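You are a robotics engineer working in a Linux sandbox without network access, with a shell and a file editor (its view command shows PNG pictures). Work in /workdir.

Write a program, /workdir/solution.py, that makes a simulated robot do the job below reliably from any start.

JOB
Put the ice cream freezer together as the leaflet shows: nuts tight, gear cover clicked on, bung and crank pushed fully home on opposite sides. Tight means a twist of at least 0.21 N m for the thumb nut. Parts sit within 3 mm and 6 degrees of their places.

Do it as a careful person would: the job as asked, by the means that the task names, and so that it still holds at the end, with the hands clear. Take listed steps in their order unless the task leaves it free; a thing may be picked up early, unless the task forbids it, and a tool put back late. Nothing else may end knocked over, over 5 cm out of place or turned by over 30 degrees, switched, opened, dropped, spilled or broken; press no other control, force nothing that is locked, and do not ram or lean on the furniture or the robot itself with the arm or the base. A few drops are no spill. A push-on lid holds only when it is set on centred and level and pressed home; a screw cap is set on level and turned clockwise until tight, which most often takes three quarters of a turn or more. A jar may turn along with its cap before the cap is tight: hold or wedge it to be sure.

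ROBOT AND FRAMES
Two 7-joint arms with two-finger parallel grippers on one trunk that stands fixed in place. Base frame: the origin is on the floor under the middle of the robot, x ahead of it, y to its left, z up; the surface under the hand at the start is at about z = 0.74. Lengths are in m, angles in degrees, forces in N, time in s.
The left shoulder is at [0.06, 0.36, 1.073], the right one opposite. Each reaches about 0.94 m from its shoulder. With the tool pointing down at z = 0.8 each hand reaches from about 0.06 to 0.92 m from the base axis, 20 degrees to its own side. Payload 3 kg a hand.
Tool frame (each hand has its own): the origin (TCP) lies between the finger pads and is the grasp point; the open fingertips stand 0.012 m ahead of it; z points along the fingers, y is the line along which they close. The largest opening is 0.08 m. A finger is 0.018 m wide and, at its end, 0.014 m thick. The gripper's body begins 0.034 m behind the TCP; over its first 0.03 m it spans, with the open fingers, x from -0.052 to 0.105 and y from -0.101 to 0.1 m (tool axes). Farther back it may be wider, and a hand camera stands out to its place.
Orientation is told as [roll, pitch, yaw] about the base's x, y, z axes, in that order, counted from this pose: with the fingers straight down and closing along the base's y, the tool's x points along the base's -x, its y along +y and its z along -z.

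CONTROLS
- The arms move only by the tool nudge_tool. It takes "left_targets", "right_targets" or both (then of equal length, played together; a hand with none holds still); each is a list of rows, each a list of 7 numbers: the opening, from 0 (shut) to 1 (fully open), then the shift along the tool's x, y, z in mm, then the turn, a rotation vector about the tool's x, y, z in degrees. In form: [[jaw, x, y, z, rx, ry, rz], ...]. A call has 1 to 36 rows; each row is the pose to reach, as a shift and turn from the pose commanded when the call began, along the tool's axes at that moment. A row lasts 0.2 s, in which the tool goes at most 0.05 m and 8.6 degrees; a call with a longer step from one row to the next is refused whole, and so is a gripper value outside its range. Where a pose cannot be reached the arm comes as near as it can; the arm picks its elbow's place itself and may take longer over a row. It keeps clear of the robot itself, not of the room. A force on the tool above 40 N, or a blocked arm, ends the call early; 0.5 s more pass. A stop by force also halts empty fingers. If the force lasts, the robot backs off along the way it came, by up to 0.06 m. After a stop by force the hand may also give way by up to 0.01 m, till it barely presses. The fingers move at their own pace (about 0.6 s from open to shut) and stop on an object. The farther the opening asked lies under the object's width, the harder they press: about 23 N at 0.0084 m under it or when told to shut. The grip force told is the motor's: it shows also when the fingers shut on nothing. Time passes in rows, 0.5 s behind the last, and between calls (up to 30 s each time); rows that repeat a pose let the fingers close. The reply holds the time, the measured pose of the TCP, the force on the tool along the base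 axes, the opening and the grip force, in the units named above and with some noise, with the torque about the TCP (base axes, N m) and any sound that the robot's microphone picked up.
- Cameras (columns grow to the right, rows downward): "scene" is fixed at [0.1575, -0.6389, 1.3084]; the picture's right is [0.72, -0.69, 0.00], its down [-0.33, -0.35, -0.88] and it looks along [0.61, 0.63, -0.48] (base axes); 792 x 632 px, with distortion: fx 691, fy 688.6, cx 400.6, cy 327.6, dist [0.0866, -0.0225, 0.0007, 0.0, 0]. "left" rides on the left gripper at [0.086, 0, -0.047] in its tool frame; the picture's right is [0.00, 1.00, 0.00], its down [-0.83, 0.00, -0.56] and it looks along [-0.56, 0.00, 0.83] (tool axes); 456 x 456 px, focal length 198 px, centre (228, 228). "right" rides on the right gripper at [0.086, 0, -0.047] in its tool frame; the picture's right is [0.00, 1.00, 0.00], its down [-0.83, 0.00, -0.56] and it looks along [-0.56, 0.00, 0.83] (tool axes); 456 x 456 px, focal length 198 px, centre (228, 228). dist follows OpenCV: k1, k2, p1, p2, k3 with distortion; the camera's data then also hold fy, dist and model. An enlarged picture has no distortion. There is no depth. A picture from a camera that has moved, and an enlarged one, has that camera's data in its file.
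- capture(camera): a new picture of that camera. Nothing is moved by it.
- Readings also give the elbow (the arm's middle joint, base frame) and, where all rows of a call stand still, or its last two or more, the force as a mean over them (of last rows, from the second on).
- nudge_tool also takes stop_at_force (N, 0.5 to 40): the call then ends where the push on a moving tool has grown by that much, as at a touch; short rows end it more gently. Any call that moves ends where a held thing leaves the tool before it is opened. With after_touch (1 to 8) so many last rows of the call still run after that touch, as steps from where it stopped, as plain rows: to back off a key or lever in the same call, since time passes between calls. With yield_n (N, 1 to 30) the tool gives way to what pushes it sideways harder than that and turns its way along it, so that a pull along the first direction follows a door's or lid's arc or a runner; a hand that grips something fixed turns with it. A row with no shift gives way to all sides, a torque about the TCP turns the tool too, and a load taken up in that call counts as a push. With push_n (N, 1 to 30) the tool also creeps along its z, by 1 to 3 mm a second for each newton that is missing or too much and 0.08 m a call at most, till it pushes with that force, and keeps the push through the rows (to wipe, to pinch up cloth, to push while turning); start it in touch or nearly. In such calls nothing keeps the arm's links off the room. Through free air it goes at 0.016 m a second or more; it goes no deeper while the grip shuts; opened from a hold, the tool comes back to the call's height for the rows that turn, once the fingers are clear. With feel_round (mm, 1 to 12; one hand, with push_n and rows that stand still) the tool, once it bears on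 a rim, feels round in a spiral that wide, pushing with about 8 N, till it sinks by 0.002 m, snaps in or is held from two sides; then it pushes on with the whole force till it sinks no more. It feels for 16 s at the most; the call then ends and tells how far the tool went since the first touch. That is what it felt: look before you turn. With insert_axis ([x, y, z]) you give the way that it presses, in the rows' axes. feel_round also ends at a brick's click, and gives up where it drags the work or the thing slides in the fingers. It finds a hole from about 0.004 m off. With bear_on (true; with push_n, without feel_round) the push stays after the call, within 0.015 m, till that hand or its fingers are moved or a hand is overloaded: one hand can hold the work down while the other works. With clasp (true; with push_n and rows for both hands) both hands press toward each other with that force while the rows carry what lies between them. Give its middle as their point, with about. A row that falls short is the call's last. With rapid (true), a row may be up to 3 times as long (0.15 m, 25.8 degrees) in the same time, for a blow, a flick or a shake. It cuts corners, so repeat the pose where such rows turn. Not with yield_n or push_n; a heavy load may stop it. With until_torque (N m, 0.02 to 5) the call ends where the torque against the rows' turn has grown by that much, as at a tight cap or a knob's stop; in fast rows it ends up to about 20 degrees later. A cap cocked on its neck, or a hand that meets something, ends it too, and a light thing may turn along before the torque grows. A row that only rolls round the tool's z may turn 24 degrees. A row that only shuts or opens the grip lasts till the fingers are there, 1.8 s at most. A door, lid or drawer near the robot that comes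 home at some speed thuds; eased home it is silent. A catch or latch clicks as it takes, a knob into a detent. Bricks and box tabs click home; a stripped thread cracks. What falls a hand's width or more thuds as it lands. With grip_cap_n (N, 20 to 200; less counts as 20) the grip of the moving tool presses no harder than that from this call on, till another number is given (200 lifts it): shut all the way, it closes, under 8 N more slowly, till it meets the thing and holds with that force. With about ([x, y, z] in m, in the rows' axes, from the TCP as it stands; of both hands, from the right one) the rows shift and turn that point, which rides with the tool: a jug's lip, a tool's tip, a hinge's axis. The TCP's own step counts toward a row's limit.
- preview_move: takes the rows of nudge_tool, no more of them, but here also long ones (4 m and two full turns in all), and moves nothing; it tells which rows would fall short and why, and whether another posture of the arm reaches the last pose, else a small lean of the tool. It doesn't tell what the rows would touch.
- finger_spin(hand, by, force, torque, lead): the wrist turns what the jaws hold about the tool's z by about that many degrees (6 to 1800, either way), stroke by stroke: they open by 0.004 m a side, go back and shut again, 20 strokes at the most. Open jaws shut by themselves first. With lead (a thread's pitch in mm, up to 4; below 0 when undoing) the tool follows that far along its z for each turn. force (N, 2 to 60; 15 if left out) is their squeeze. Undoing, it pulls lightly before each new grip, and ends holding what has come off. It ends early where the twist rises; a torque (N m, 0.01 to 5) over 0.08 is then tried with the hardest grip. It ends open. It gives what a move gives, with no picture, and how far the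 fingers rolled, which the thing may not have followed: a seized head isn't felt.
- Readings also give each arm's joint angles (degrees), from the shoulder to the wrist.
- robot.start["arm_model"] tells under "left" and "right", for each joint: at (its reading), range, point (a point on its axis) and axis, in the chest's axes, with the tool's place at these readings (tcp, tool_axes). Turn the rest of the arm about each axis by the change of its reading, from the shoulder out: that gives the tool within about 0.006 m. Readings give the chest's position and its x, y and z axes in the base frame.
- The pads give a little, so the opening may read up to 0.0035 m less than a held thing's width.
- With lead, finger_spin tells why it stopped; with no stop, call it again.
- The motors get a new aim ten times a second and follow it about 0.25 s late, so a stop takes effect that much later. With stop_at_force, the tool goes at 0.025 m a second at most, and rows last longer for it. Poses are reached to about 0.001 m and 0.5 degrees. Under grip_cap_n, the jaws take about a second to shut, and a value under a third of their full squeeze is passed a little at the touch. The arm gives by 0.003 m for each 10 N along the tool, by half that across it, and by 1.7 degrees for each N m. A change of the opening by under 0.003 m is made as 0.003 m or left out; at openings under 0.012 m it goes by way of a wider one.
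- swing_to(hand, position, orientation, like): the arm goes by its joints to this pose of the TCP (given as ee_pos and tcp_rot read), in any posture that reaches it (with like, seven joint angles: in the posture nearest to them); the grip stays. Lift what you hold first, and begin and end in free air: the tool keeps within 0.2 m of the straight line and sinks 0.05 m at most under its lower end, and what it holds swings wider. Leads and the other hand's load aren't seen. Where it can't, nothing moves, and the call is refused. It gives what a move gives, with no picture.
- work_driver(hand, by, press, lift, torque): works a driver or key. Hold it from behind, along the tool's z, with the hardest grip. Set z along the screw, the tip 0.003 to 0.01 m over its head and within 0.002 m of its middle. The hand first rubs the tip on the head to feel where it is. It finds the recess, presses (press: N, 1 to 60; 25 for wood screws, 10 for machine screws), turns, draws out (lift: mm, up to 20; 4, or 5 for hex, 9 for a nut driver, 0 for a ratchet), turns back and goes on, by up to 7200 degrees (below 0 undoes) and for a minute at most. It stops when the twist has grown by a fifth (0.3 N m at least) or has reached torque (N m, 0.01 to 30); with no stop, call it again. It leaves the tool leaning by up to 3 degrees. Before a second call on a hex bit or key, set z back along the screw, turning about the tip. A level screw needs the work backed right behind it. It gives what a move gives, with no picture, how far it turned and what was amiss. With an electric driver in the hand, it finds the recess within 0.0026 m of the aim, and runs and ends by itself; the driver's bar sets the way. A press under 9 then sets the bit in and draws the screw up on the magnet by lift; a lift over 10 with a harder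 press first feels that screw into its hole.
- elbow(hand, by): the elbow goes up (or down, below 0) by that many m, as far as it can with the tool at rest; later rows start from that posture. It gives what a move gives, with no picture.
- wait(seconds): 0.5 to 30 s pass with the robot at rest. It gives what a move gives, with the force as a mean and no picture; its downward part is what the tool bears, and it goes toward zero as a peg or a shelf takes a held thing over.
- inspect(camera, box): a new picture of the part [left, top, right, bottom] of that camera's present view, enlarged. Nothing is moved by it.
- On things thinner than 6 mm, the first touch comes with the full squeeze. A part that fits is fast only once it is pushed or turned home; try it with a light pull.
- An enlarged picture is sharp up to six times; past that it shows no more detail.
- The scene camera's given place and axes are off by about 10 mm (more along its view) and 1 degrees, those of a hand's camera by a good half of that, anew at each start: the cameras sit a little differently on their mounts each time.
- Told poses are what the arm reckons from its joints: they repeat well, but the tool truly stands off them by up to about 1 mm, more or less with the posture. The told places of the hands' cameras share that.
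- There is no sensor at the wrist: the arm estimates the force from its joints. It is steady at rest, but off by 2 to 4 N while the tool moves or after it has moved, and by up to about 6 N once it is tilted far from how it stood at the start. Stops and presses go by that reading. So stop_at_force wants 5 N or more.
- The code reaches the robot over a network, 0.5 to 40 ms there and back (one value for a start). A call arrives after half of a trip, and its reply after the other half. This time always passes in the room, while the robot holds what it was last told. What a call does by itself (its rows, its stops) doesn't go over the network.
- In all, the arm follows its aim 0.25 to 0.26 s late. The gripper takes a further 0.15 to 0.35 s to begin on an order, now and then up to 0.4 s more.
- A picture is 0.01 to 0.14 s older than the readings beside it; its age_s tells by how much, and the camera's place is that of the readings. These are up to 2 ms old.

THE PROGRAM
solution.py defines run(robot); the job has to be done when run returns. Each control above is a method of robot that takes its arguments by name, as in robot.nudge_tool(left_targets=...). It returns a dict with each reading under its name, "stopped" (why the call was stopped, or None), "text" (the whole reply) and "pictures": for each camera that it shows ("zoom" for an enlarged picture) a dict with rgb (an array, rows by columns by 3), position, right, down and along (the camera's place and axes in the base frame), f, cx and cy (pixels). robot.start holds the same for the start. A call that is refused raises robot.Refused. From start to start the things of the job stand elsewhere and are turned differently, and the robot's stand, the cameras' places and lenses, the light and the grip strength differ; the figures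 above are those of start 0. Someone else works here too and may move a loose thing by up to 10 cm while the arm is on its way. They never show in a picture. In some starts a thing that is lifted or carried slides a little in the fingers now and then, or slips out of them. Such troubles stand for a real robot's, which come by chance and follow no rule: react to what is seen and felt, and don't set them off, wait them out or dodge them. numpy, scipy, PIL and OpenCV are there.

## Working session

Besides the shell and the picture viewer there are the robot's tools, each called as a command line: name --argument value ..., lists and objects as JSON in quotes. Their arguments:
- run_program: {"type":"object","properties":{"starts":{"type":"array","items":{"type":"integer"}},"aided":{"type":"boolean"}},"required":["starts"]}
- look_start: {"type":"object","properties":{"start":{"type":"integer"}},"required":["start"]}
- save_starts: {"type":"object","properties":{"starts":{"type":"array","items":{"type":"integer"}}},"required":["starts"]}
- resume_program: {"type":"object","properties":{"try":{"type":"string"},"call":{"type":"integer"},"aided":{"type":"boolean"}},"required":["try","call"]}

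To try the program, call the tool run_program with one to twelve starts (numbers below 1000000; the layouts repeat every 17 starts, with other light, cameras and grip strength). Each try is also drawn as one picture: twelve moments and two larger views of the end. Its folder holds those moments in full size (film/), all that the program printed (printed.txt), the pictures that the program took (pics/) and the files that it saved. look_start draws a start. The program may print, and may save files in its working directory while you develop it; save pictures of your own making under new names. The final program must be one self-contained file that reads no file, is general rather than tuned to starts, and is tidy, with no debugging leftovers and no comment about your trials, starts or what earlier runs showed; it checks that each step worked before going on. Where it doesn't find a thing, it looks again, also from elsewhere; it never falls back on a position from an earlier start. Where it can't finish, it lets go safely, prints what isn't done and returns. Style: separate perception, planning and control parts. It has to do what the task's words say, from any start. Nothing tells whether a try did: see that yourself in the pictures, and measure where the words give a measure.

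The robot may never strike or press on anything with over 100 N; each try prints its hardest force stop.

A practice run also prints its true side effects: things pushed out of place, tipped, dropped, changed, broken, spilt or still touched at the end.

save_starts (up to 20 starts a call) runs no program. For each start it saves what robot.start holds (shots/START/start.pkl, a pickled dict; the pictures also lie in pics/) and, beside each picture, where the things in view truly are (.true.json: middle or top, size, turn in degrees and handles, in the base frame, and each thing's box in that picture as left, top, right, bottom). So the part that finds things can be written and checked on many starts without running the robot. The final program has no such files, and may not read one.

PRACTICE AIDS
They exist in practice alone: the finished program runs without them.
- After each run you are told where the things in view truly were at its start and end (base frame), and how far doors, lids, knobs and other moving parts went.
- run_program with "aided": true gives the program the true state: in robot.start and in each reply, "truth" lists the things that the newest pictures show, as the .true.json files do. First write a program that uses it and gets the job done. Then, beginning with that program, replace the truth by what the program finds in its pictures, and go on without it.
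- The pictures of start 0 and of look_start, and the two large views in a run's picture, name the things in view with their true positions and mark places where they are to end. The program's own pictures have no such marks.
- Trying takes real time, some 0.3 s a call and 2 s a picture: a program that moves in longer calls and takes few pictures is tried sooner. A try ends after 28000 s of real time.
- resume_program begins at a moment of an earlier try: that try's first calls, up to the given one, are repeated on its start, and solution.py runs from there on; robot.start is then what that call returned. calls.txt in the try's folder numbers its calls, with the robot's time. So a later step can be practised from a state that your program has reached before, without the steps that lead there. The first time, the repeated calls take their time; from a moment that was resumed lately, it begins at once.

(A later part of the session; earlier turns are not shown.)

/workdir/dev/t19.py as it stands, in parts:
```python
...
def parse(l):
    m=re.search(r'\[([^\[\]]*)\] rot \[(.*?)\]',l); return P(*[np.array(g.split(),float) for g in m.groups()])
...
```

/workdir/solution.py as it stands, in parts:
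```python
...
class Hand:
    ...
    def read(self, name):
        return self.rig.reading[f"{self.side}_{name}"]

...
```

```bash
cd /workdir; cmp solution.py dev/old/v51/solution.py && echo same; python3 - <<'E'
import numpy as np
D={117:((.677,.058),(.677,.058),(.675,.059),(.601,.131),(.751,-.013),(.584,-.037),(.752,.137)),
118:((.676,.060),(.676,.059),(.675,.060),(.600,.132),(.750,-.012),(.584,-.036),(.751,.139)),
119:((.677,.062),(.677,.062),(.677,.062),(.602,.133),(.753,-.009),(.587,-.035),(.752,.141)),
120:((.675,.060),(.675,.060),(.675,.060),(.602,.134),(.748,-.014),(.581,-.033),(.753,.136)),
121:((.677,.062),(.676,.062),(.677,.063),(.601,.134),(.752,-.009),(.586,-.033),None),
122:((.673,.059),(.674,.060),(.673,.059),(.599,.132),(.747,-.014),(.580,-.035),(.750,.137)),
123:((.678,.061),(.678,.061),(.677,.060),(.602,.133),(.752,-.012),(.586,-.035),(.753,.139)),
124:((.679,.063),(.679,.064),(.678,.063),(.606,.138),(.751,-.012),(.583,-.029),(.757,.139)),
125:((.678,.062),(.679,.062),(.678,.061),(.603,.133),(.753,-.011),(.587,-.034),(.754,.140)),
126:((.676,.059),(.676,.059),(.676,.058),(.601,.131),(.750,-.014),(.584,-.037),(.752,.137)),
127:((.676,.061),(.675,.060),(.676,.061),(.601,.133),(.751,-.012),(.585,-.035),(.753,.139)),
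128:((.677,.060),(.677,.060),(.677,.061),(.603,.135),(.750,-.013),(.583,-.032),(.754,.138))}
for k,(can,lid,cov,a,b,cr,bu) in D.items():
    ax=(np.array(a)+b)/2; d=lambda p: None if p is None else round(1000*float(np.linalg.norm(np.array(p)-ax)),1)
    print(k,'off axis can/lid/cover',d(can),d(lid),d(cov),'crank',d(cr),'bung',d(bu))
E
for s in $(seq 117 128); do echo $s waits: $(grep wait runs/061_start$s/calls.txt | awk '{print $1}' | tr '\n' ' ') last $(tail -1 runs/061_start$s/calls.txt | awk '{print $1}'); done
```

```text
same
117 off axis can/lid/cover 1.4 1.4 1.0 crank 133.0 bung 108.9
118 off axis can/lid/cover 1.0 1.4 0.0 crank 132.3 bung 109.6
119 off axis can/lid/cover 0.5 0.5 0.5 crank 132.7 bung 108.6
120 off axis can/lid/cover 0.0 0.0 0.0 crank 132.2 bung 108.9
121 off axis can/lid/cover 0.7 0.7 0.7 crank 131.6 bung None
122 off axis can/lid/cover 0.0 1.4 0.0 crank 132.2 bung 109.6
123 off axis can/lid/cover 1.1 1.1 0.5 crank 131.9 bung 109.3
124 off axis can/lid/cover 0.5 1.1 0.5 crank 132.6 bung 109.3
125 off axis can/lid/cover 1.0 1.4 0.0 crank 131.6 bung 109.6
126 off axis can/lid/cover 0.7 0.7 0.7 crank 132.3 bung 109.6
127 off axis can/lid/cover 0.5 1.1 0.5 crank 131.9 bung 110.0
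128 off axis can/lid/cover 1.1 1.1 0.5 crank 131.9 bung 109.2
117 waits: 138 530 last 533
118 waits: 528 617 last 620
119 waits: 187 523 last 526
120 waits: 31 570 last 573
121 waits: 541 last 544
122 waits: 54 549 last 552
123 waits: 522 last 525
124 waits: 515 last 518
125 waits: 441 558 last 561
126 waits: 227 250 551 last 554
127 waits: 566 last 569
128 waits: 543 last 546
```

View /workdir/runs/061_start121/film.png

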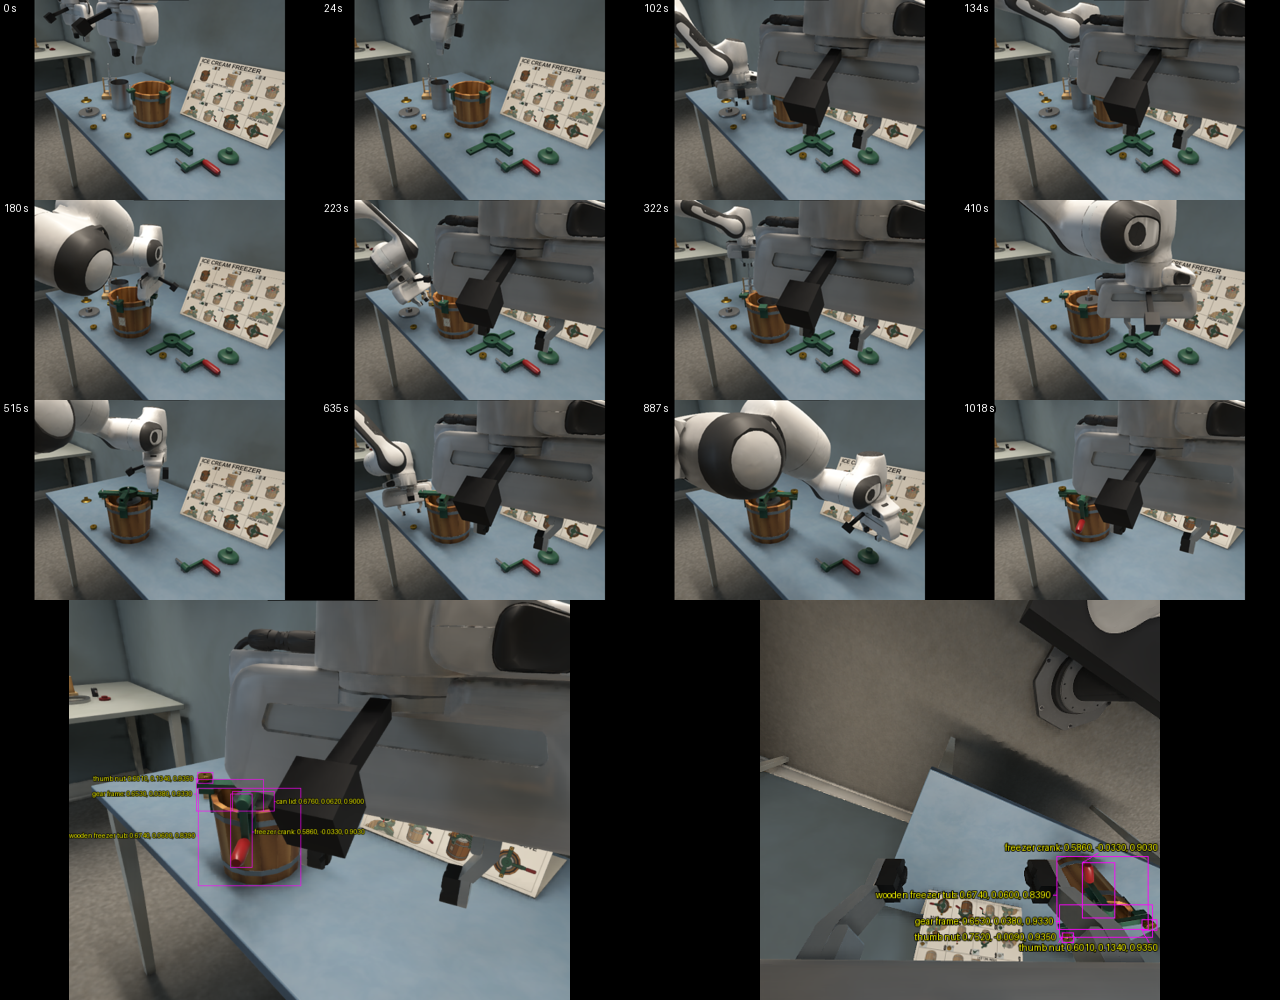

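```bash
cd /workdir; cmp solution.py dev/old/v51/solution.py && echo same; wc -l solution.py; python3 -c "import ast;ast.parse(open('solution.py').read());print('ok')"; ls; cat dev/pm.py; ls -d */061* 2>/dev/null | head -20
```

```text
same
2775 solution.py
ok
dev
lay.py
pics
runs
shots
solution.py
start0
import sys,glob; from PIL import Image,ImageDraw; from mont import mont
run,sel,cols,size=sys.argv[1:5]; fs=sorted(glob.glob(f'../runs/{run}/pics/*.png'),key=lambda f:int(f.split('/')[-1].split('_')[0]))
a,b=sel.split(':'); fs=fs[int(a) if a else None:int(b) if b else None]; ims=[]
for f in fs:
    im=Image.open(f).convert('RGB'); ImageDraw.Draw(im).text((3,3),f.split('/')[-1],fill=(255,255,0)); ims.append(im)
mont(ims,sys.argv[5] if len(sys.argv)>5 else '/tmp/a.png',int(cols),int(size)); print([f.split('/')[-1] for f in fs])
runs/061_start117
runs/061_start118
runs/061_start119
runs/061_start120
runs/061_start121
runs/061_start122
runs/061_start123
runs/061_start124
runs/061_start125
runs/061_start126
runs/061_start127
runs/061_start128
```

```bash
cd /workdir/runs; for s in 117 118 119 120 121 122 123 124 125 126 127 128; do echo == $s; cat 061_start$s/printed.txt | head -20; grep -n -B3 -A3 wait 061_start$s/calls.txt | cut -c1-170; done; ls 061_start124; ls 061_start124/pics | head -30
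```

```text
== 117
The freezer is put together.
135-135 291.9 s nudge_tool
136-136 291.9 s inspect
137-137 293.1 s nudge_tool
138:138 294.7 s wait
139-139 295.8 s nudge_tool
140-140 296.8 s nudge_tool
141-141 297.9 s nudge_tool
--
527-527 988.8 s nudge_tool
528-528 988.8 s inspect
529-529 988.9 s inspect
530:530 991.3 s wait
531-531 992.4 s nudge_tool
532-532 993.5 s nudge_tool
533-533 997.9 s nudge_tool
== 118
The freezer is put together.
525-525 955.7 s nudge_tool
526-526 956.7 s nudge_tool
527-527 957.8 s nudge_tool
528:528 959.3 s wait
529-529 960.7 s nudge_tool
530-530 962.0 s nudge_tool
531-531 963.8 s nudge_tool
--
614-614 1112.3 s nudge_tool
615-615 1112.3 s inspect
616-616 1112.3 s inspect
617:617 1114.7 s wait
618-618 1115.8 s nudge_tool
619-619 1117.0 s nudge_tool
620-620 1121.2 s nudge_tool
== 119
The freezer is put together.
184-184 377.0 s nudge_tool
185-185 378.0 s nudge_tool
186-186 379.1 s nudge_tool
187:187 380.6 s wait
188-188 381.9 s nudge_tool
189-189 383.9 s nudge_tool
190-190 385.1 s nudge_tool
--
520-520 970.4 s nudge_tool
521-521 970.5 s inspect
522-522 970.5 s inspect
523:523 973.0 s wait
524-524 974.2 s nudge_tool
525-525 975.5 s nudge_tool
526-526 979.7 s nudge_tool
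== 120
The freezer is put together.
28-28 69.5 s nudge_tool
29-29 70.4 s nudge_tool
30-30 71.5 s nudge_tool
31:31 73.0 s wait
32-32 74.1 s nudge_tool
33-33 76.0 s nudge_tool
34-34 80.7 s nudge_tool
--
567-567 1039.5 s nudge_tool
568-568 1039.5 s inspect
569-569 1039.5 s inspect
570:570 1041.9 s wait
571-571 1043.0 s nudge_tool
572-572 1044.5 s nudge_tool
573-573 1048.7 s nudge_tool
== 121
The freezer is put together.
538-538 1008.3 s nudge_tool
539-539 1008.4 s inspect
540-540 1008.4 s inspect
541:541 1010.9 s wait
542-542 1012.0 s nudge_tool
543-543 1013.3 s nudge_tool
544-544 1017.5 s nudge_tool
== 122
The freezer is put together.
51-51 130.5 s nudge_tool
52-52 131.4 s nudge_tool
53-53 132.5 s nudge_tool
54:54 134.1 s wait
55-55 135.4 s nudge_tool
56-56 136.7 s nudge_tool
57-57 138.7 s nudge_tool
--
546-546 1051.7 s nudge_tool
547-547 1051.7 s inspect
548-548 1051.7 s inspect
549:549 1054.2 s wait
550-550 1055.6 s nudge_tool
551-551 1056.9 s nudge_tool
552-552 1061.1 s nudge_tool
== 123
The freezer is put together.
519-519 970.0 s nudge_tool
520-520 970.1 s inspect
521-521 970.1 s inspect
522:522 972.5 s wait
523-523 973.6 s nudge_tool
524-524 974.9 s nudge_tool
525-525 979.1 s nudge_tool
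== 124
The freezer is put together.
512-512 1002.2 s nudge_tool
513-513 1002.3 s inspect
514-514 1002.3 s inspect
515:515 1004.8 s wait
516-516 1005.9 s nudge_tool
517-517 1007.3 s nudge_tool
518-518 1012.2 s nudge_tool
== 125
The freezer is put together.
438-438 816.9 s nudge_tool
439-439 816.9 s inspect
440-440 818.3 s nudge_tool
441:441 819.8 s wait
442-442 821.1 s nudge_tool
443-443 822.8 s nudge_tool
444-444 824.1 s nudge_tool
--
555-555 1032.1 s nudge_tool
556-556 1032.1 s inspect
557-557 1032.1 s inspect
558:558 1034.6 s wait
559-559 1035.9 s nudge_tool
560-560 1037.2 s nudge_tool
561-561 1041.3 s nudge_tool
== 126
The freezer is put together.
224-224 435.8 s nudge_tool
225-225 437.0 s nudge_tool
226-226 438.1 s nudge_tool
227:227 439.7 s wait
228-228 440.8 s nudge_tool
229-229 442.1 s nudge_tool
230-230 444.3 s nudge_tool
--
247-247 473.4 s nudge_tool
248-248 473.5 s inspect
249-249 475.6 s nudge_tool
250:250 477.2 s wait
251-251 478.5 s nudge_tool
252-252 479.8 s nudge_tool
253-253 481.0 s nudge_tool
--
548-548 1008.4 s nudge_tool
549-549 1008.4 s inspect
550-550 1008.4 s inspect
551:551 1011.0 s wait
552-552 1013.1 s nudge_tool
553-553 1014.4 s nudge_tool
554-554 1018.6 s nudge_tool
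== 127
The freezer is put together.
563-563 1036.3 s nudge_tool
564-564 1036.3 s inspect
565-565 1036.4 s inspect
566:566 1038.8 s wait
567-567 1039.9 s nudge_tool
568-568 1041.2 s nudge_tool
569-569 1046.2 s nudge_tool
== 128
The freezer is put together.
540-540 1045.5 s nudge_tool
541-541 1045.6 s inspect
542-542 1045.6 s inspect
543:543 1048.2 s wait
544-544 1049.3 s nudge_tool
545-545 1050.6 s nudge_tool
546-546 1054.8 s nudge_tool
calls.txt
film
film.png
pics
printed.txt
solution.py
000_left.json
000_left.png
000_right.json
000_right.png
000_scene.json
000_scene.png
003_left.json
003_left.png
005_zoom.json
005_zoom.png
007_left.json
007_left.png
008_zoom.json
008_zoom.png
011_left.json
011_left.png
012_zoom.json
012_zoom.png
016_right.json
016_right.png
017_zoom.json
017_zoom.png
019_right.json
019_right.png
020_zoom.json
020_zoom.png
023_right.json
023_right.png
024_zoom.json
024_zoom.png
```

```bash
cd /workdir; grep -n "wait(" solution.py; grep -n "^class \|^def " solution.py | head -150
```

```text
19:def unit(v):
24:def pose(position=(0, 0, 0), axes=None):
32:def shift(x=0.0, y=0.0, z=0.0):
36:def turn(axis, degrees):
40:def twist(v):
45:def inverse(T):
49:def apply(T, points):
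53:def moved(T, offset):
58:def rotation_of(T):
62:def heading(T):
66:def lean(T):
70:def wrap(degrees, period=360.0):
74:def apart(A, B):
80:def flat(x, y, z, yaw=0.0):
87:class Shape:
248:def square(half, z):
252:def tub_shape():
275:def lugs_shape():
283:def stud_shape():
291:def bung_shape():
307:def can_shape():
317:def dasher_shape():
338:def block_shape():
346:def lid_shape():
356:def frame_shape():
380:def nut_shape():
388:def gear_shape():
402:def cover_shape():
413:def crank_shape():
439:def hand_shape(gap, whole=True):
474:def spread(xy=0.0, z=0.0, tilt=0.0, yaw=0.0):
479:def lattice(one_way, other_way, reach):
485:def ramp(value, low, high):
489:def above_table(shape, where):
493:def blobs(cue, radius, contrast):
499:def summits(evidence, count, least, spacing):
509:class Thing:
588:def make_things():
612:class Stance:
621:class View:
700:class Edges:
712:class Scene:
1194:def box_round(points, margin=8 * MM):
1221:def tool_pose(position, yaw=0.0, pitch=0.0, roll=0.0):
1228:def aimed_at(point, distance, yaw, pitch=0.0):
1235:class Posture:
1277:def distance_to_link(points, a, b):
1282:class Surroundings:
1322:def spin_between(start, goal):
1328:def way_out(tool):
1333:def upright(tool):
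1337:def sweep(start, goal, step, angle, laps=0):
1347:def way_between(side, start, goal, step=0.015, angle=4.0):
1356:def lifted(side, tool, height):
1363:def route_corners(side, start, goal):
1379:def split_at_descent(start, poses):
1387:class Router:
1448:class Grasp:
1461:def usual_grasps(thing):
1494:def pinches(thing):
1514:def stays_off(shape, tool, gap):
1519:def lowest(tool, gap):
1524:def grasps_at(thing, where):
1544:def straddles(can):
1557:def grasps_for(thing):
1561:def tool_cost(side, tools, gap, surroundings):
1575:class Choice:
1595:def stretch(tool, approach=None):
1601:def rolls_over(side, tools):
1606:class GraspPlanner:
1651:def other_side(side):
1655:def hands_fit(giving, taking):
1665:def easily_reached(side, tool):
1671:def meeting_for(pick, taking, surroundings):
1692:def plan_handover(where, giving, taking, surroundings, finish):
1708:def detour(thing, places):
1713:def free_places(thing, rest, taken, wanted_room):
1722:def sliding(shape, start, goal, step, angle):
1728:def slides_clear(shape, way, surroundings):
1737:def plan_drag(can, surroundings):
1758:def drag_twist(start, goal, hold):
1769:class Trouble(Exception):
1773:class NoRoom(Trouble):
1777:class Rig:
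1804:class Hand:
1910:class Worker:
2262:class Brace:
2271:class Place:
2315:def turns_of(thing):
2320:class Fitting:
2343:class Assembly(Worker):
2766:def run(robot):
```

```bash
cd /workdir; grep -n "\.wait\|'wait'\|\"wait\"" solution.py; sed -n 1769,2261p solution.py
```

```text
2207:        self.rig.act("wait", seconds=1)
class Trouble(Exception):
    """Something went otherwise than planned."""


class NoRoom(Trouble):
    """No hand gets where it is wanted."""


class Rig:
    """The robot with its newest readings."""

    def __init__(self, robot):
        self.robot, self.reading = robot, robot.start
        self.hands = {side: Hand(self, side) for side in SIDES}
        self.clicks = 0

    def act(self, control, **arguments):
        """Runs a control; tells why it stopped early, if it did."""
        try:
            self.reading = getattr(self.robot, control)(**arguments)
        except self.robot.Refused as refusal:
            raise Trouble(f"{control} was refused: {refusal}") from None
        self.clicks += sum("click" in line or "snap" in line for line in self.reading["text"].splitlines() if line.startswith("heard"))
        return self.reading["stopped"]

    def stance(self, side):
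        return Stance(side, {key: hand.pose for key, hand in self.hands.items()},
                      {key: hand.gap for key, hand in self.hands.items()})

    def picture(self, side, box=None):
        if box is None:
            return self.robot.capture(camera=side)["pictures"][side]
        return self.robot.inspect(camera=side, box=[int(round(edge)) for edge in box])["pictures"]["zoom"]


class Hand:
    """One arm with its gripper."""

    def __init__(self, rig, side):
        self.rig, self.side = rig, side
        self.opening, self.held_width = FULL_GAP, 0.0

    def read(self, name):
        return self.rig.reading[f"{self.side}_{name}"]

    @property
    def pose(self):
        return tool_pose(self.read("ee_pos"), *self.read("tcp_rot")[::-1])

    @property
    def gap(self):
        return self.read("finger_gap")

    @property
    def slipped(self):
        """Whether the jaws have shut where they held something."""
        return self.gap < self.held_width / 2

    @property
    def wound(self):
        """How far the wrist is turned about the tool's z from the middle of its range."""
        return (self.read("joint angles")[6] - ROLL_MIDDLE) * (1 if self.side == "right" else -1)

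    def play(self, rows, **options):
        """Plays rows of shift (mm) and turn; tells whether a stop that was asked for ended them."""
        targets = [[self.opening / FULL_GAP, *map(float, row)] for row in rows]
        stopped = self.rig.act("nudge_tool", **{f"{self.side}_targets": targets}, **options)
        if self.slipped:
            raise Trouble(f"the load slipped out of the {self.side} hand")
        if stopped and "stop_at_force" not in options and "torque" not in stopped:
            raise Trouble(f"the {self.side} hand was stopped: {stopped}")
        return bool(stopped)

    def follow(self, poses, **options):
        while poses:
            steps = [inverse(self.pose) @ tool for tool in poses[:36]]
            steps = list(itertools.takewhile(lambda step: np.linalg.norm(rotation_of(step)) < 165, steps))
            if self.play([np.r_[step[:3, 3] / MM, rotation_of(step)] for step in steps], **options):
                return True
            distance, angle = apart(self.pose, poses[len(steps) - 1])
            if distance > 0.015 or angle > 5:
                raise Trouble(f"the {self.side} arm fell short")
            poses = poses[len(steps):]
        return False

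    def move(self, goal, step=0.02, angle=6.0, **options):
        return self.follow(sweep(self.pose, goal, step, angle), **options)

    def shift_by(self, offset, step=0.02, **options):
        return self.move(moved(self.pose, offset), step, **options)

    def raise_elbow(self):
        """Brings the elbow back up, since it wanders aside over many moves till the shoulder runs out of range."""
        if abs(self.read("joint angles")[2]) > 18:
            self.rig.act("elbow", hand=self.side, by=0.2)

    def set_jaws(self, opening):
        if (opening := min(opening, FULL_GAP)) != self.opening:
            self.opening, self.held_width = opening, 0.0
            self.play(np.zeros((2, 6)))

    def take_hold(self, width):
        """Shuts the jaws; tells whether they met something about that wide."""
        self.set_jaws(0.0)
        if max(width - 4.5 * MM, MM) < self.gap < width + 2.5 * MM:
            self.held_width = self.gap
        return self.held_width > 0

    def roll(self, degrees, opening, step=24.0, lead=0.0, **options):
        """Sets the jaws and turns the hand about its axis, going ahead by the lead for each turn."""
        self.opening, count = opening, max(int(np.ceil(abs(degrees) / step)), 1)
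        angles = np.r_[0, 0, np.arange(1, count + 1) / count * degrees]
        return self.play([(0, 0, lead / MM * angle / 360, 0, 0, angle) for angle in angles], **options)

    def stir(self, way, radius):
        """Pushes lightly along the way and circles once, so that the load drops into its hole."""
        across = radius * unit(np.cross(way, X + 2 * Y + 3 * Z))
        circle = [apply(turn(way, angle), across) for angle in range(0, 400, 24)]
        self.follow([moved(self.pose, 2.2 * MM * way + offset) for offset in [0, *circle, 0]])

    def press(self, point, way, force):
        """Presses on the point with the fingertips, along the way; tells whether the force was reached."""
        corners = FINGERTIPS @ self.pose[:3, :3].T
        touching = pose(point - max(corners, key=lambda corner: corner @ way), self.pose[:3, :3])
        self.move(moved(touching, -6 * MM * way), step=0.008)
        stopped = self.move(moved(touching, 0.06 * way), step=1.5 * MM, stop_at_force=force)
        self.shift_by(-0.02 * way, step=0.008)
        return stopped


# ----------------------------------------------------------------------------
# Skills: looking, travelling, picking up and setting down
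# ----------------------------------------------------------------------------

LOOKOUTS = {
    "left": [tool_pose((0.60, 0.42, 1.12)), tool_pose((0.66, 0.30, 1.12), -70), tool_pose((0.66, 0.12, 1.12), 45, 10)],
    "right": [tool_pose((0.62, -0.32, 1.12)), tool_pose((0.66, -0.17, 1.12), 70), tool_pose((0.62, -0.02, 1.12), -45, 10)],
}
TABLE_MIDDLE = np.array([(0.62, -0.1, 0.8), (0.62, 0.26, 0.8), (0.9, -0.1, 0.9), (0.9, 0.26, 0.9)])


class Worker:
    """The robot's skills with the parts on the table."""

    def __init__(self, robot):
        self.rig, self.scene = Rig(robot), Scene()
        self.hands, self.bracing = self.rig.hands, None
        self.last_seen, self.picked_from, self.shunned = {}, {}, []

    @property
    def tub(self):
        return self.scene["tub"]

    def other(self, hand):
        return self.hands[other_side(hand.side)]

    def load_of(self, hand):
        return next((thing for thing in self.scene.known() if thing.carrier is hand), None)

    def surroundings(self, but=(), hand=None):
        """The parts, but these and what they carry; with a hand, the other hand too. A lost tub counts where it last stood."""
        solids = [(thing.shape, thing.pose) for thing in self.scene.known(but) if thing.carrier not in but]
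        if not self.tub.known and self.tub in self.last_seen:
            solids += [(piece.shape, self.last_seen[self.tub] @ local) for piece, local in self.scene.pieces(self.tub).items()]
        if hand:
            solids.append((hand_shape(round(self.other(hand).gap, 3)), self.other(hand).pose))
        return Surroundings(solids, self.shunned)

    # Travelling

    def travel(self, hand, goal):
        hand.raise_elbow()
        load = self.load_of(hand)
        around = self.surroundings([load] if load else [], hand)
        poses = Router(hand.side, hand.pose, goal, max(hand.gap, hand.opening), load, around).plan()
        if poses is None:
            self.shunned.append(goal)
            raise NoRoom(f"no clear way for the {hand.side} hand")
        brisk, gentle = split_at_descent(hand.pose, poses)
        hand.follow(brisk)
        if hand.follow(gentle, stop_at_force=15):
            raise Trouble(f"the {hand.side} hand was stopped on its way")

    def carry(self, hand, goal):
        """Travels with a load. A hand that is to lie flat turns over farther back, well away from the table's edge."""
        farther_back = goal @ shift(z=-0.12)
        if lean(goal @ DOWN) > 65 and Posture.of(hand.side, farther_back).possible():
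            self.travel(hand, farther_back)
        self.travel(hand, goal)

    def park(self, hand):
        if hand is not self.bracing and apart(hand.pose, PARKED[hand.side])[0] > 0.02:
            self.travel(hand, PARKED[hand.side])

    def reach(self, tools, opening, sides=SIDES):
        """Brings a free hand to the handiest of these tool poses; gives that hand."""
        around, options = self.surroundings(), []
        for hand, tool in itertools.product((self.hands[side] for side in sides), tools):
            distance, angle = apart(hand.pose, tool)
            options.append((tool_cost(hand.side, [tool], opening, around) + 3 * distance + angle / 100, hand, tool))
        cost, hand, tool = min(options, key=lambda option: option[0])
        if not np.isfinite(cost):
            raise NoRoom("no hand has room there")
        self.park(self.other(hand))
        hand.opening = opening
        self.travel(hand, tool)
        return hand

    # Looking

    def look(self, hand, *subjects):
        """One picture for each subject: the whole view for None, else enlarged round these points."""
        stance, views = self.rig.stance(hand.side), []
        camera = hand.pose @ CAMERA @ twist(self.scene.mounts[hand.side])
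        for points in subjects:
            box = None if points is None else box_round(apply(inverse(camera), points))
            if points is None or box is not None:
                views.append(self.scene.view(self.rig.picture(hand.side, box), stance))
        return views

    def survey(self):
        """Finds the parts and calibrates both cameras on them."""
        self.scene = scene = Scene()
        wide, close = [], []
        for side, hand in self.hands.items():
            self.park(self.other(hand))
            for lookout in LOOKOUTS[side]:
                self.travel(hand, lookout)
                views = self.look(hand, None, TABLE_MIDDLE)
                wide.append(views[0])
                close += views[1:]
        if not scene.find_tub(wide):
            raise Trouble("the tub was not found")
        for thing in scene.things.values():
            if not thing.known:
                self.find(thing, wide)
        if not scene.calibrate([thing for thing in scene.known() if thing.carrier is None], wide + close):
            raise Trouble("the cameras could not be calibrated")

    def find(self, thing, views):
        if thing.name != "dasher":
            return self.scene.find(thing, views, self.last_seen.get(thing))
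        block = self.scene["block"]
        if not (block.known and self.scene.confirm(block, views)):
            self.scene.find(block, views)
        return self.scene.find_dasher(views)

    def lose(self, thing):
        """Forgets where a part is; gives the trouble that this means."""
        self.last_seen[thing] = thing.pose
        thing.put(None)
        return Trouble(f"the {thing.name} is not where it should be")

    def vantage(self, point, distances, unlike=()):
        """Brings a free hand to where its camera sees the point, otherwise than from these tool poses; gives that hand."""
        back = inverse(self.tub.pose)
        tools = [aimed_at(point, *way) for way in itertools.product(distances, range(0, 360, 15), (0, -20))]
        tools = [tool for tool in tools if all(apart(tool, other)[1] > 70 for other in unlike)
                 and not self.tub.shape.hides(apply(back, [point]), (back @ tool @ CAMERA)[:3, 3]).any()]
        return self.reach(tools, 0.06)

    def examine(self, thing, place):
        """Looks closely at a place from two sides; tells whether the part lies there."""
        radius, views = thing.shape.ball()[1], []
        middle = np.r_[place, TABLE + radius / 2]
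        for _ in range(2):
            earlier = [view.stance.tools[view.side] for view in views]
            hand = self.vantage(middle, (0.15 + 1.6 * radius, 0.22 + 1.6 * radius), earlier)
            views += self.look(hand, middle + 1.3 * radius * np.vstack([np.eye(3), -np.eye(3)]))
        return self.scene.identify(thing, views, place)

    def search(self, thing):
        """Looks for a part from one lookout after the other, and closely wherever something unknown shows."""
        near, views, examined = self.last_seen.get(thing, pose(TABLE_MIDDLE.mean(0)))[:2, 3], [], []
        hands = [self.hands[side] for side in (SIDES if near[1] > 0 else SIDES[::-1])]
        for hand in itertools.filterfalse(self.load_of, hands):
            for lookout in sorted(LOOKOUTS[hand.side], key=lambda tool: np.linalg.norm(tool[:2, 3] - near)):
                self.park(self.other(hand))
                hand.opening = FULL_GAP
                self.travel(hand, lookout)
                views += self.look(hand, None)
                if len(views) < 2:
                    continue
                if thing.kind in ("tub", "can", "dasher") and self.find(thing, views):
                    return
                for place in self.scene.suspects(thing, views, near) if thing is not self.tub else []:
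                    if all(np.linalg.norm(place - other) > 0.03 for other in examined):
                        examined.append(place)
                        with contextlib.suppress(NoRoom):
                            if self.examine(thing, place):
                                return
        raise Trouble(f"the {thing.name} was not found")

    # Picking up and setting down

    def approach(self, hand, thing, grasp):
        """Measures the part from close by and brings the open jaws almost to it."""
        self.park(self.other(hand))
        hand.opening, out = grasp.opening, way_out(thing.pose @ grasp.tool)
        self.travel(hand, moved(thing.pose @ grasp.tool, HOVER * out))
        views = self.look(hand, thing.outline)
        if not (self.scene.track_fitted if thing.carrier is self.tub else self.scene.confirm)(thing, views):
            raise self.lose(thing)
        if thing.kind == "dasher" and self.scene.swap_wings(views):
            raise Trouble("the dasher's wooden wings point the other way")
        hand.move(moved(thing.pose @ grasp.tool, 0.035 * out))
        return out

    def grip(self, hand, thing, grasp):
        out = self.approach(hand, thing, grasp)
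        if thing.carrier is not self.tub:
            self.picked_from[thing] = thing.pose, thing.carrier
        if not self.close_in(hand, thing, grasp, out):
            raise self.lose(thing)

    def close_in(self, hand, thing, grasp, out):
        """Goes the last bit to the part and shuts the jaws; tells whether they hold it, and backs off if not."""
        goal, opening = thing.pose @ grasp.tool, hand.opening
        stopped = hand.move(moved(goal, 0.008 * out), stop_at_force=10) or hand.move(goal, stop_at_force=10)
        if stopped or not hand.take_hold(grasp.width):
            self.let_go(hand, opening, way=out)
            return False
        seen = inverse(hand.pose) @ thing.pose
        thing.put(hand.pose @ shift(y=-apply(seen, grasp.tool[:3, 3])[1]) @ seen, hand)
        return True

    def let_go(self, hand, opening, carrier=None, way=None, distance=0.06):
        if load := self.load_of(hand):
            load.put(load.pose, carrier)
        way = way_out(hand.pose) if way is None else way
        hand.set_jaws(opening)
        hand.shift_by(way * 0.015, step=0.008)
        hand.shift_by(way * (distance - 0.015))

    def check_load(self, hand, views=None):
        thing = self.load_of(hand)
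        if not self.scene.track_load(thing, views or self.look(hand, thing.outline)):
            raise Trouble(f"the {thing.name} does not sit well in the hand")

    def pick_up(self, thing, choice):
        hand = self.hands[choice.side]
        if choice.giver:
            self.take_over(self.pick_up(thing, choice.giver), thing, choice)
        else:
            self.grip(hand, thing, choice.grasp)
            hand.shift_by(0.01 * Z, step=0.005)
            hand.shift_by(0.02 * Z, step=0.01)
        self.check_load(hand)
        return hand

    def take_over(self, giver, thing, choice):
        """Passes the part from this hand to the other one."""
        taker, grasp = self.other(giver), choice.grasp
        self.travel(giver, choice.giver.goal @ inverse(thing.local))
        taker.opening = min(grasp.width + PASSING_PLAY, FULL_GAP)
        self.travel(taker, thing.pose @ grasp.tool @ shift(z=-HOVER))
        self.check_load(giver, self.look(taker, thing.outline))
        taker.move(thing.pose @ grasp.tool @ shift(z=-0.035))
        if not self.close_in(taker, thing, grasp, -taker.pose[:3, 2]):
            raise Trouble(f"the {thing.name} could not be passed on")
        self.picked_from[thing] = choice.goal, None
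        self.let_go(giver, giver.gap + PASSING_PLAY, way=-giver.pose[:3, 2], distance=0.09)
        self.park(giver)

    def set_down(self, hand, where, carrier=None):
        thing = self.load_of(hand)
        tool = where @ inverse(thing.local)
        self.travel(hand, moved(tool, 0.025 * Z))
        hand.move(moved(tool, max(2 * MM - lowest(tool, hand.gap), -0.5 * MM) * Z), stop_at_force=8)
        self.let_go(hand, hand.gap + 0.02)
        thing.put(where, carrier)
        if not self.scene.confirm(thing, self.look(hand, thing.outline)):
            raise self.lose(thing)

    def lay_down(self, hand):
        """Lowers the load onto a free place till it touches, and lets it settle there as it will."""
        thing = self.load_of(hand)
        rest, around = thing.settled(self.picked_from[thing][0]), self.surroundings([thing])
        planner = GraspPlanner([Grasp(inverse(thing.local), hand.gap, hand.gap)], around, [hand.side])
        places = free_places(thing, rest, around.points, 0.1)[:120:10]
        choice = planner.choose(None, [moved(thing.lying(*place, yaw, rest), 0.06 * Z) for place in places for yaw in range(0, 360, 45)])
        if not choice:
            raise NoRoom(f"there is no place for the {thing.name}")
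        self.travel(hand, choice.goal @ choice.grasp.tool)
        hand.shift_by(-0.08 * Z, step=0.005, stop_at_force=8)
        self.let_go(hand, hand.gap + 0.02)
        self.lose(thing)

    def slide_tub(self, goal):
        """Slides and turns the tub, held by its rim or by a lug."""
        tub = self.tub

        def cost(side, grasp):
            tools = [where @ grasp.tool for where in [tub.pose] + sweep(tub.pose, goal, 0.04, 20)]
            if rolls_over(side, tools):
                return np.inf
            return (grasp.cost + 60 * drag_twist(tub.pose, goal, grasp.tool)
                    + tool_cost(side, tools[:1], grasp.opening, own) + tool_cost(side, tools, grasp.opening, around))

        for _ in range(4):
            distance, angle = apart(tub.pose, goal)
            if distance < 0.015 and angle < 7:
                return
            around = self.surroundings([tub])
            own = Surroundings([(lugs_shape() if piece is tub else piece.shape, piece.pose) for piece in self.scene.pieces(tub)])
            options = [(cost(side, grasp), side, grasp) for side in SIDES for grasp in usual_grasps(tub)]
            least, side, grasp = min(options, key=lambda option: option[0])
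            if not np.isfinite(least):
                break
            hand = self.hands[side]
            self.grip(hand, tub, grasp)
            hold = inverse(tub.local)
            hand.follow([moved(where @ hold, 2 * MM * Z) for where in sweep(tub.pose, goal, 0.008, 3)] + [goal @ hold])
            self.let_go(hand, grasp.opening, distance=0.1)
            tub.put(tub.lying(*tub.position[:2], tub.yaw))
            if not self.scene.confirm(tub, self.look(hand, None), 0.028, 12):
                raise self.lose(tub)
        raise Trouble("the tub could not be brought within reach")

    def drag(self, can, choice):
        """Drags a can that lies on its side, with the open fingertips pressing lightly on it."""
        hand = self.hands[choice.side]
        self.approach(hand, can, choice.grasp)
        hand.move(moved(can.pose @ choice.grasp.tool, 6 * MM * Z), stop_at_force=10)
        if not hand.shift_by(-0.016 * Z, step=1.5 * MM, stop_at_force=8):
            raise self.lose(can)
        hold = inverse(can.pose) @ moved(hand.pose, -3 * MM * Z)
        hand.follow([where @ hold for where in sliding(can.shape, can.pose, choice.goal, 0.008, 5)])
        hand.shift_by(0.015 * Z, step=0.004)
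        hand.shift_by(0.085 * Z)
        can.put(choice.goal)
        if not self.scene.confirm(can, self.look(hand, None), 0.04, 24):
            raise self.lose(can)

    # Getting out of trouble

    def recover(self):
        """Frees both hands and takes them up: a load goes back to where it was picked up, or else to a free place."""
        self.rig.act("wait", seconds=1)
        self.bracing = None
        for hand in self.hands.values():
            load = self.load_of(hand)
            if load and (hand.slipped or load is self.tub):
                self.lose(load)
            if not self.load_of(hand):
                hand.set_jaws(max(hand.opening, hand.gap + 0.012))
                if hand.pose[2, 3] < ABOVE_ALL - 0.01:
                    self.travel(hand, lifted(hand.side, hand.pose, ABOVE_ALL))
        for hand in filter(self.load_of, self.hands.values()):
            if not self.tub.known:
                self.search(self.tub)
            self.park(self.other(hand))
            try:
                self.set_down(hand, *self.picked_from[self.load_of(hand)])
            except NoRoom:
                self.lay_down(hand)

    def persist(self, task, *arguments, tries=8):
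        """Does the task; after a trouble it frees the hands and starts the task again."""
        self.shunned = []
        for remaining in reversed(range(tries)):
            try:
                if remaining < tries - 1:
                    self.recover()
                return task(*arguments)
            except Trouble:
                self.shunned += [hand.pose for hand in self.hands.values()]
                if not remaining:
                    raise

    def withdraw(self):
        """Lets go of everything, without dropping it, and takes the hands away."""
        with contextlib.suppress(Trouble):
            self.persist(self.recover, tries=2)
        for hand in self.hands.values():
            with contextlib.suppress(Trouble):
                if self.load_of(hand):
                    self.lay_down(hand)
                self.park(hand)


# ----------------------------------------------------------------------------
# The job, step by step as the leaflet shows it
# ----------------------------------------------------------------------------

BUNG_STATION = flat(0.695, 0.072, TABLE, -62)
BUILD_STATION = flat(0.672, 0.052, TABLE, -135)
FRAME_SEAT = 178.0
NUT_PITCH, NUT_OPENING, NUT_STROKE = 1.0 * MM, 0.036, 300.0
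TIGHT, PUSH, PRESS = 0.28, 15.0, 32.0


@dataclass
```

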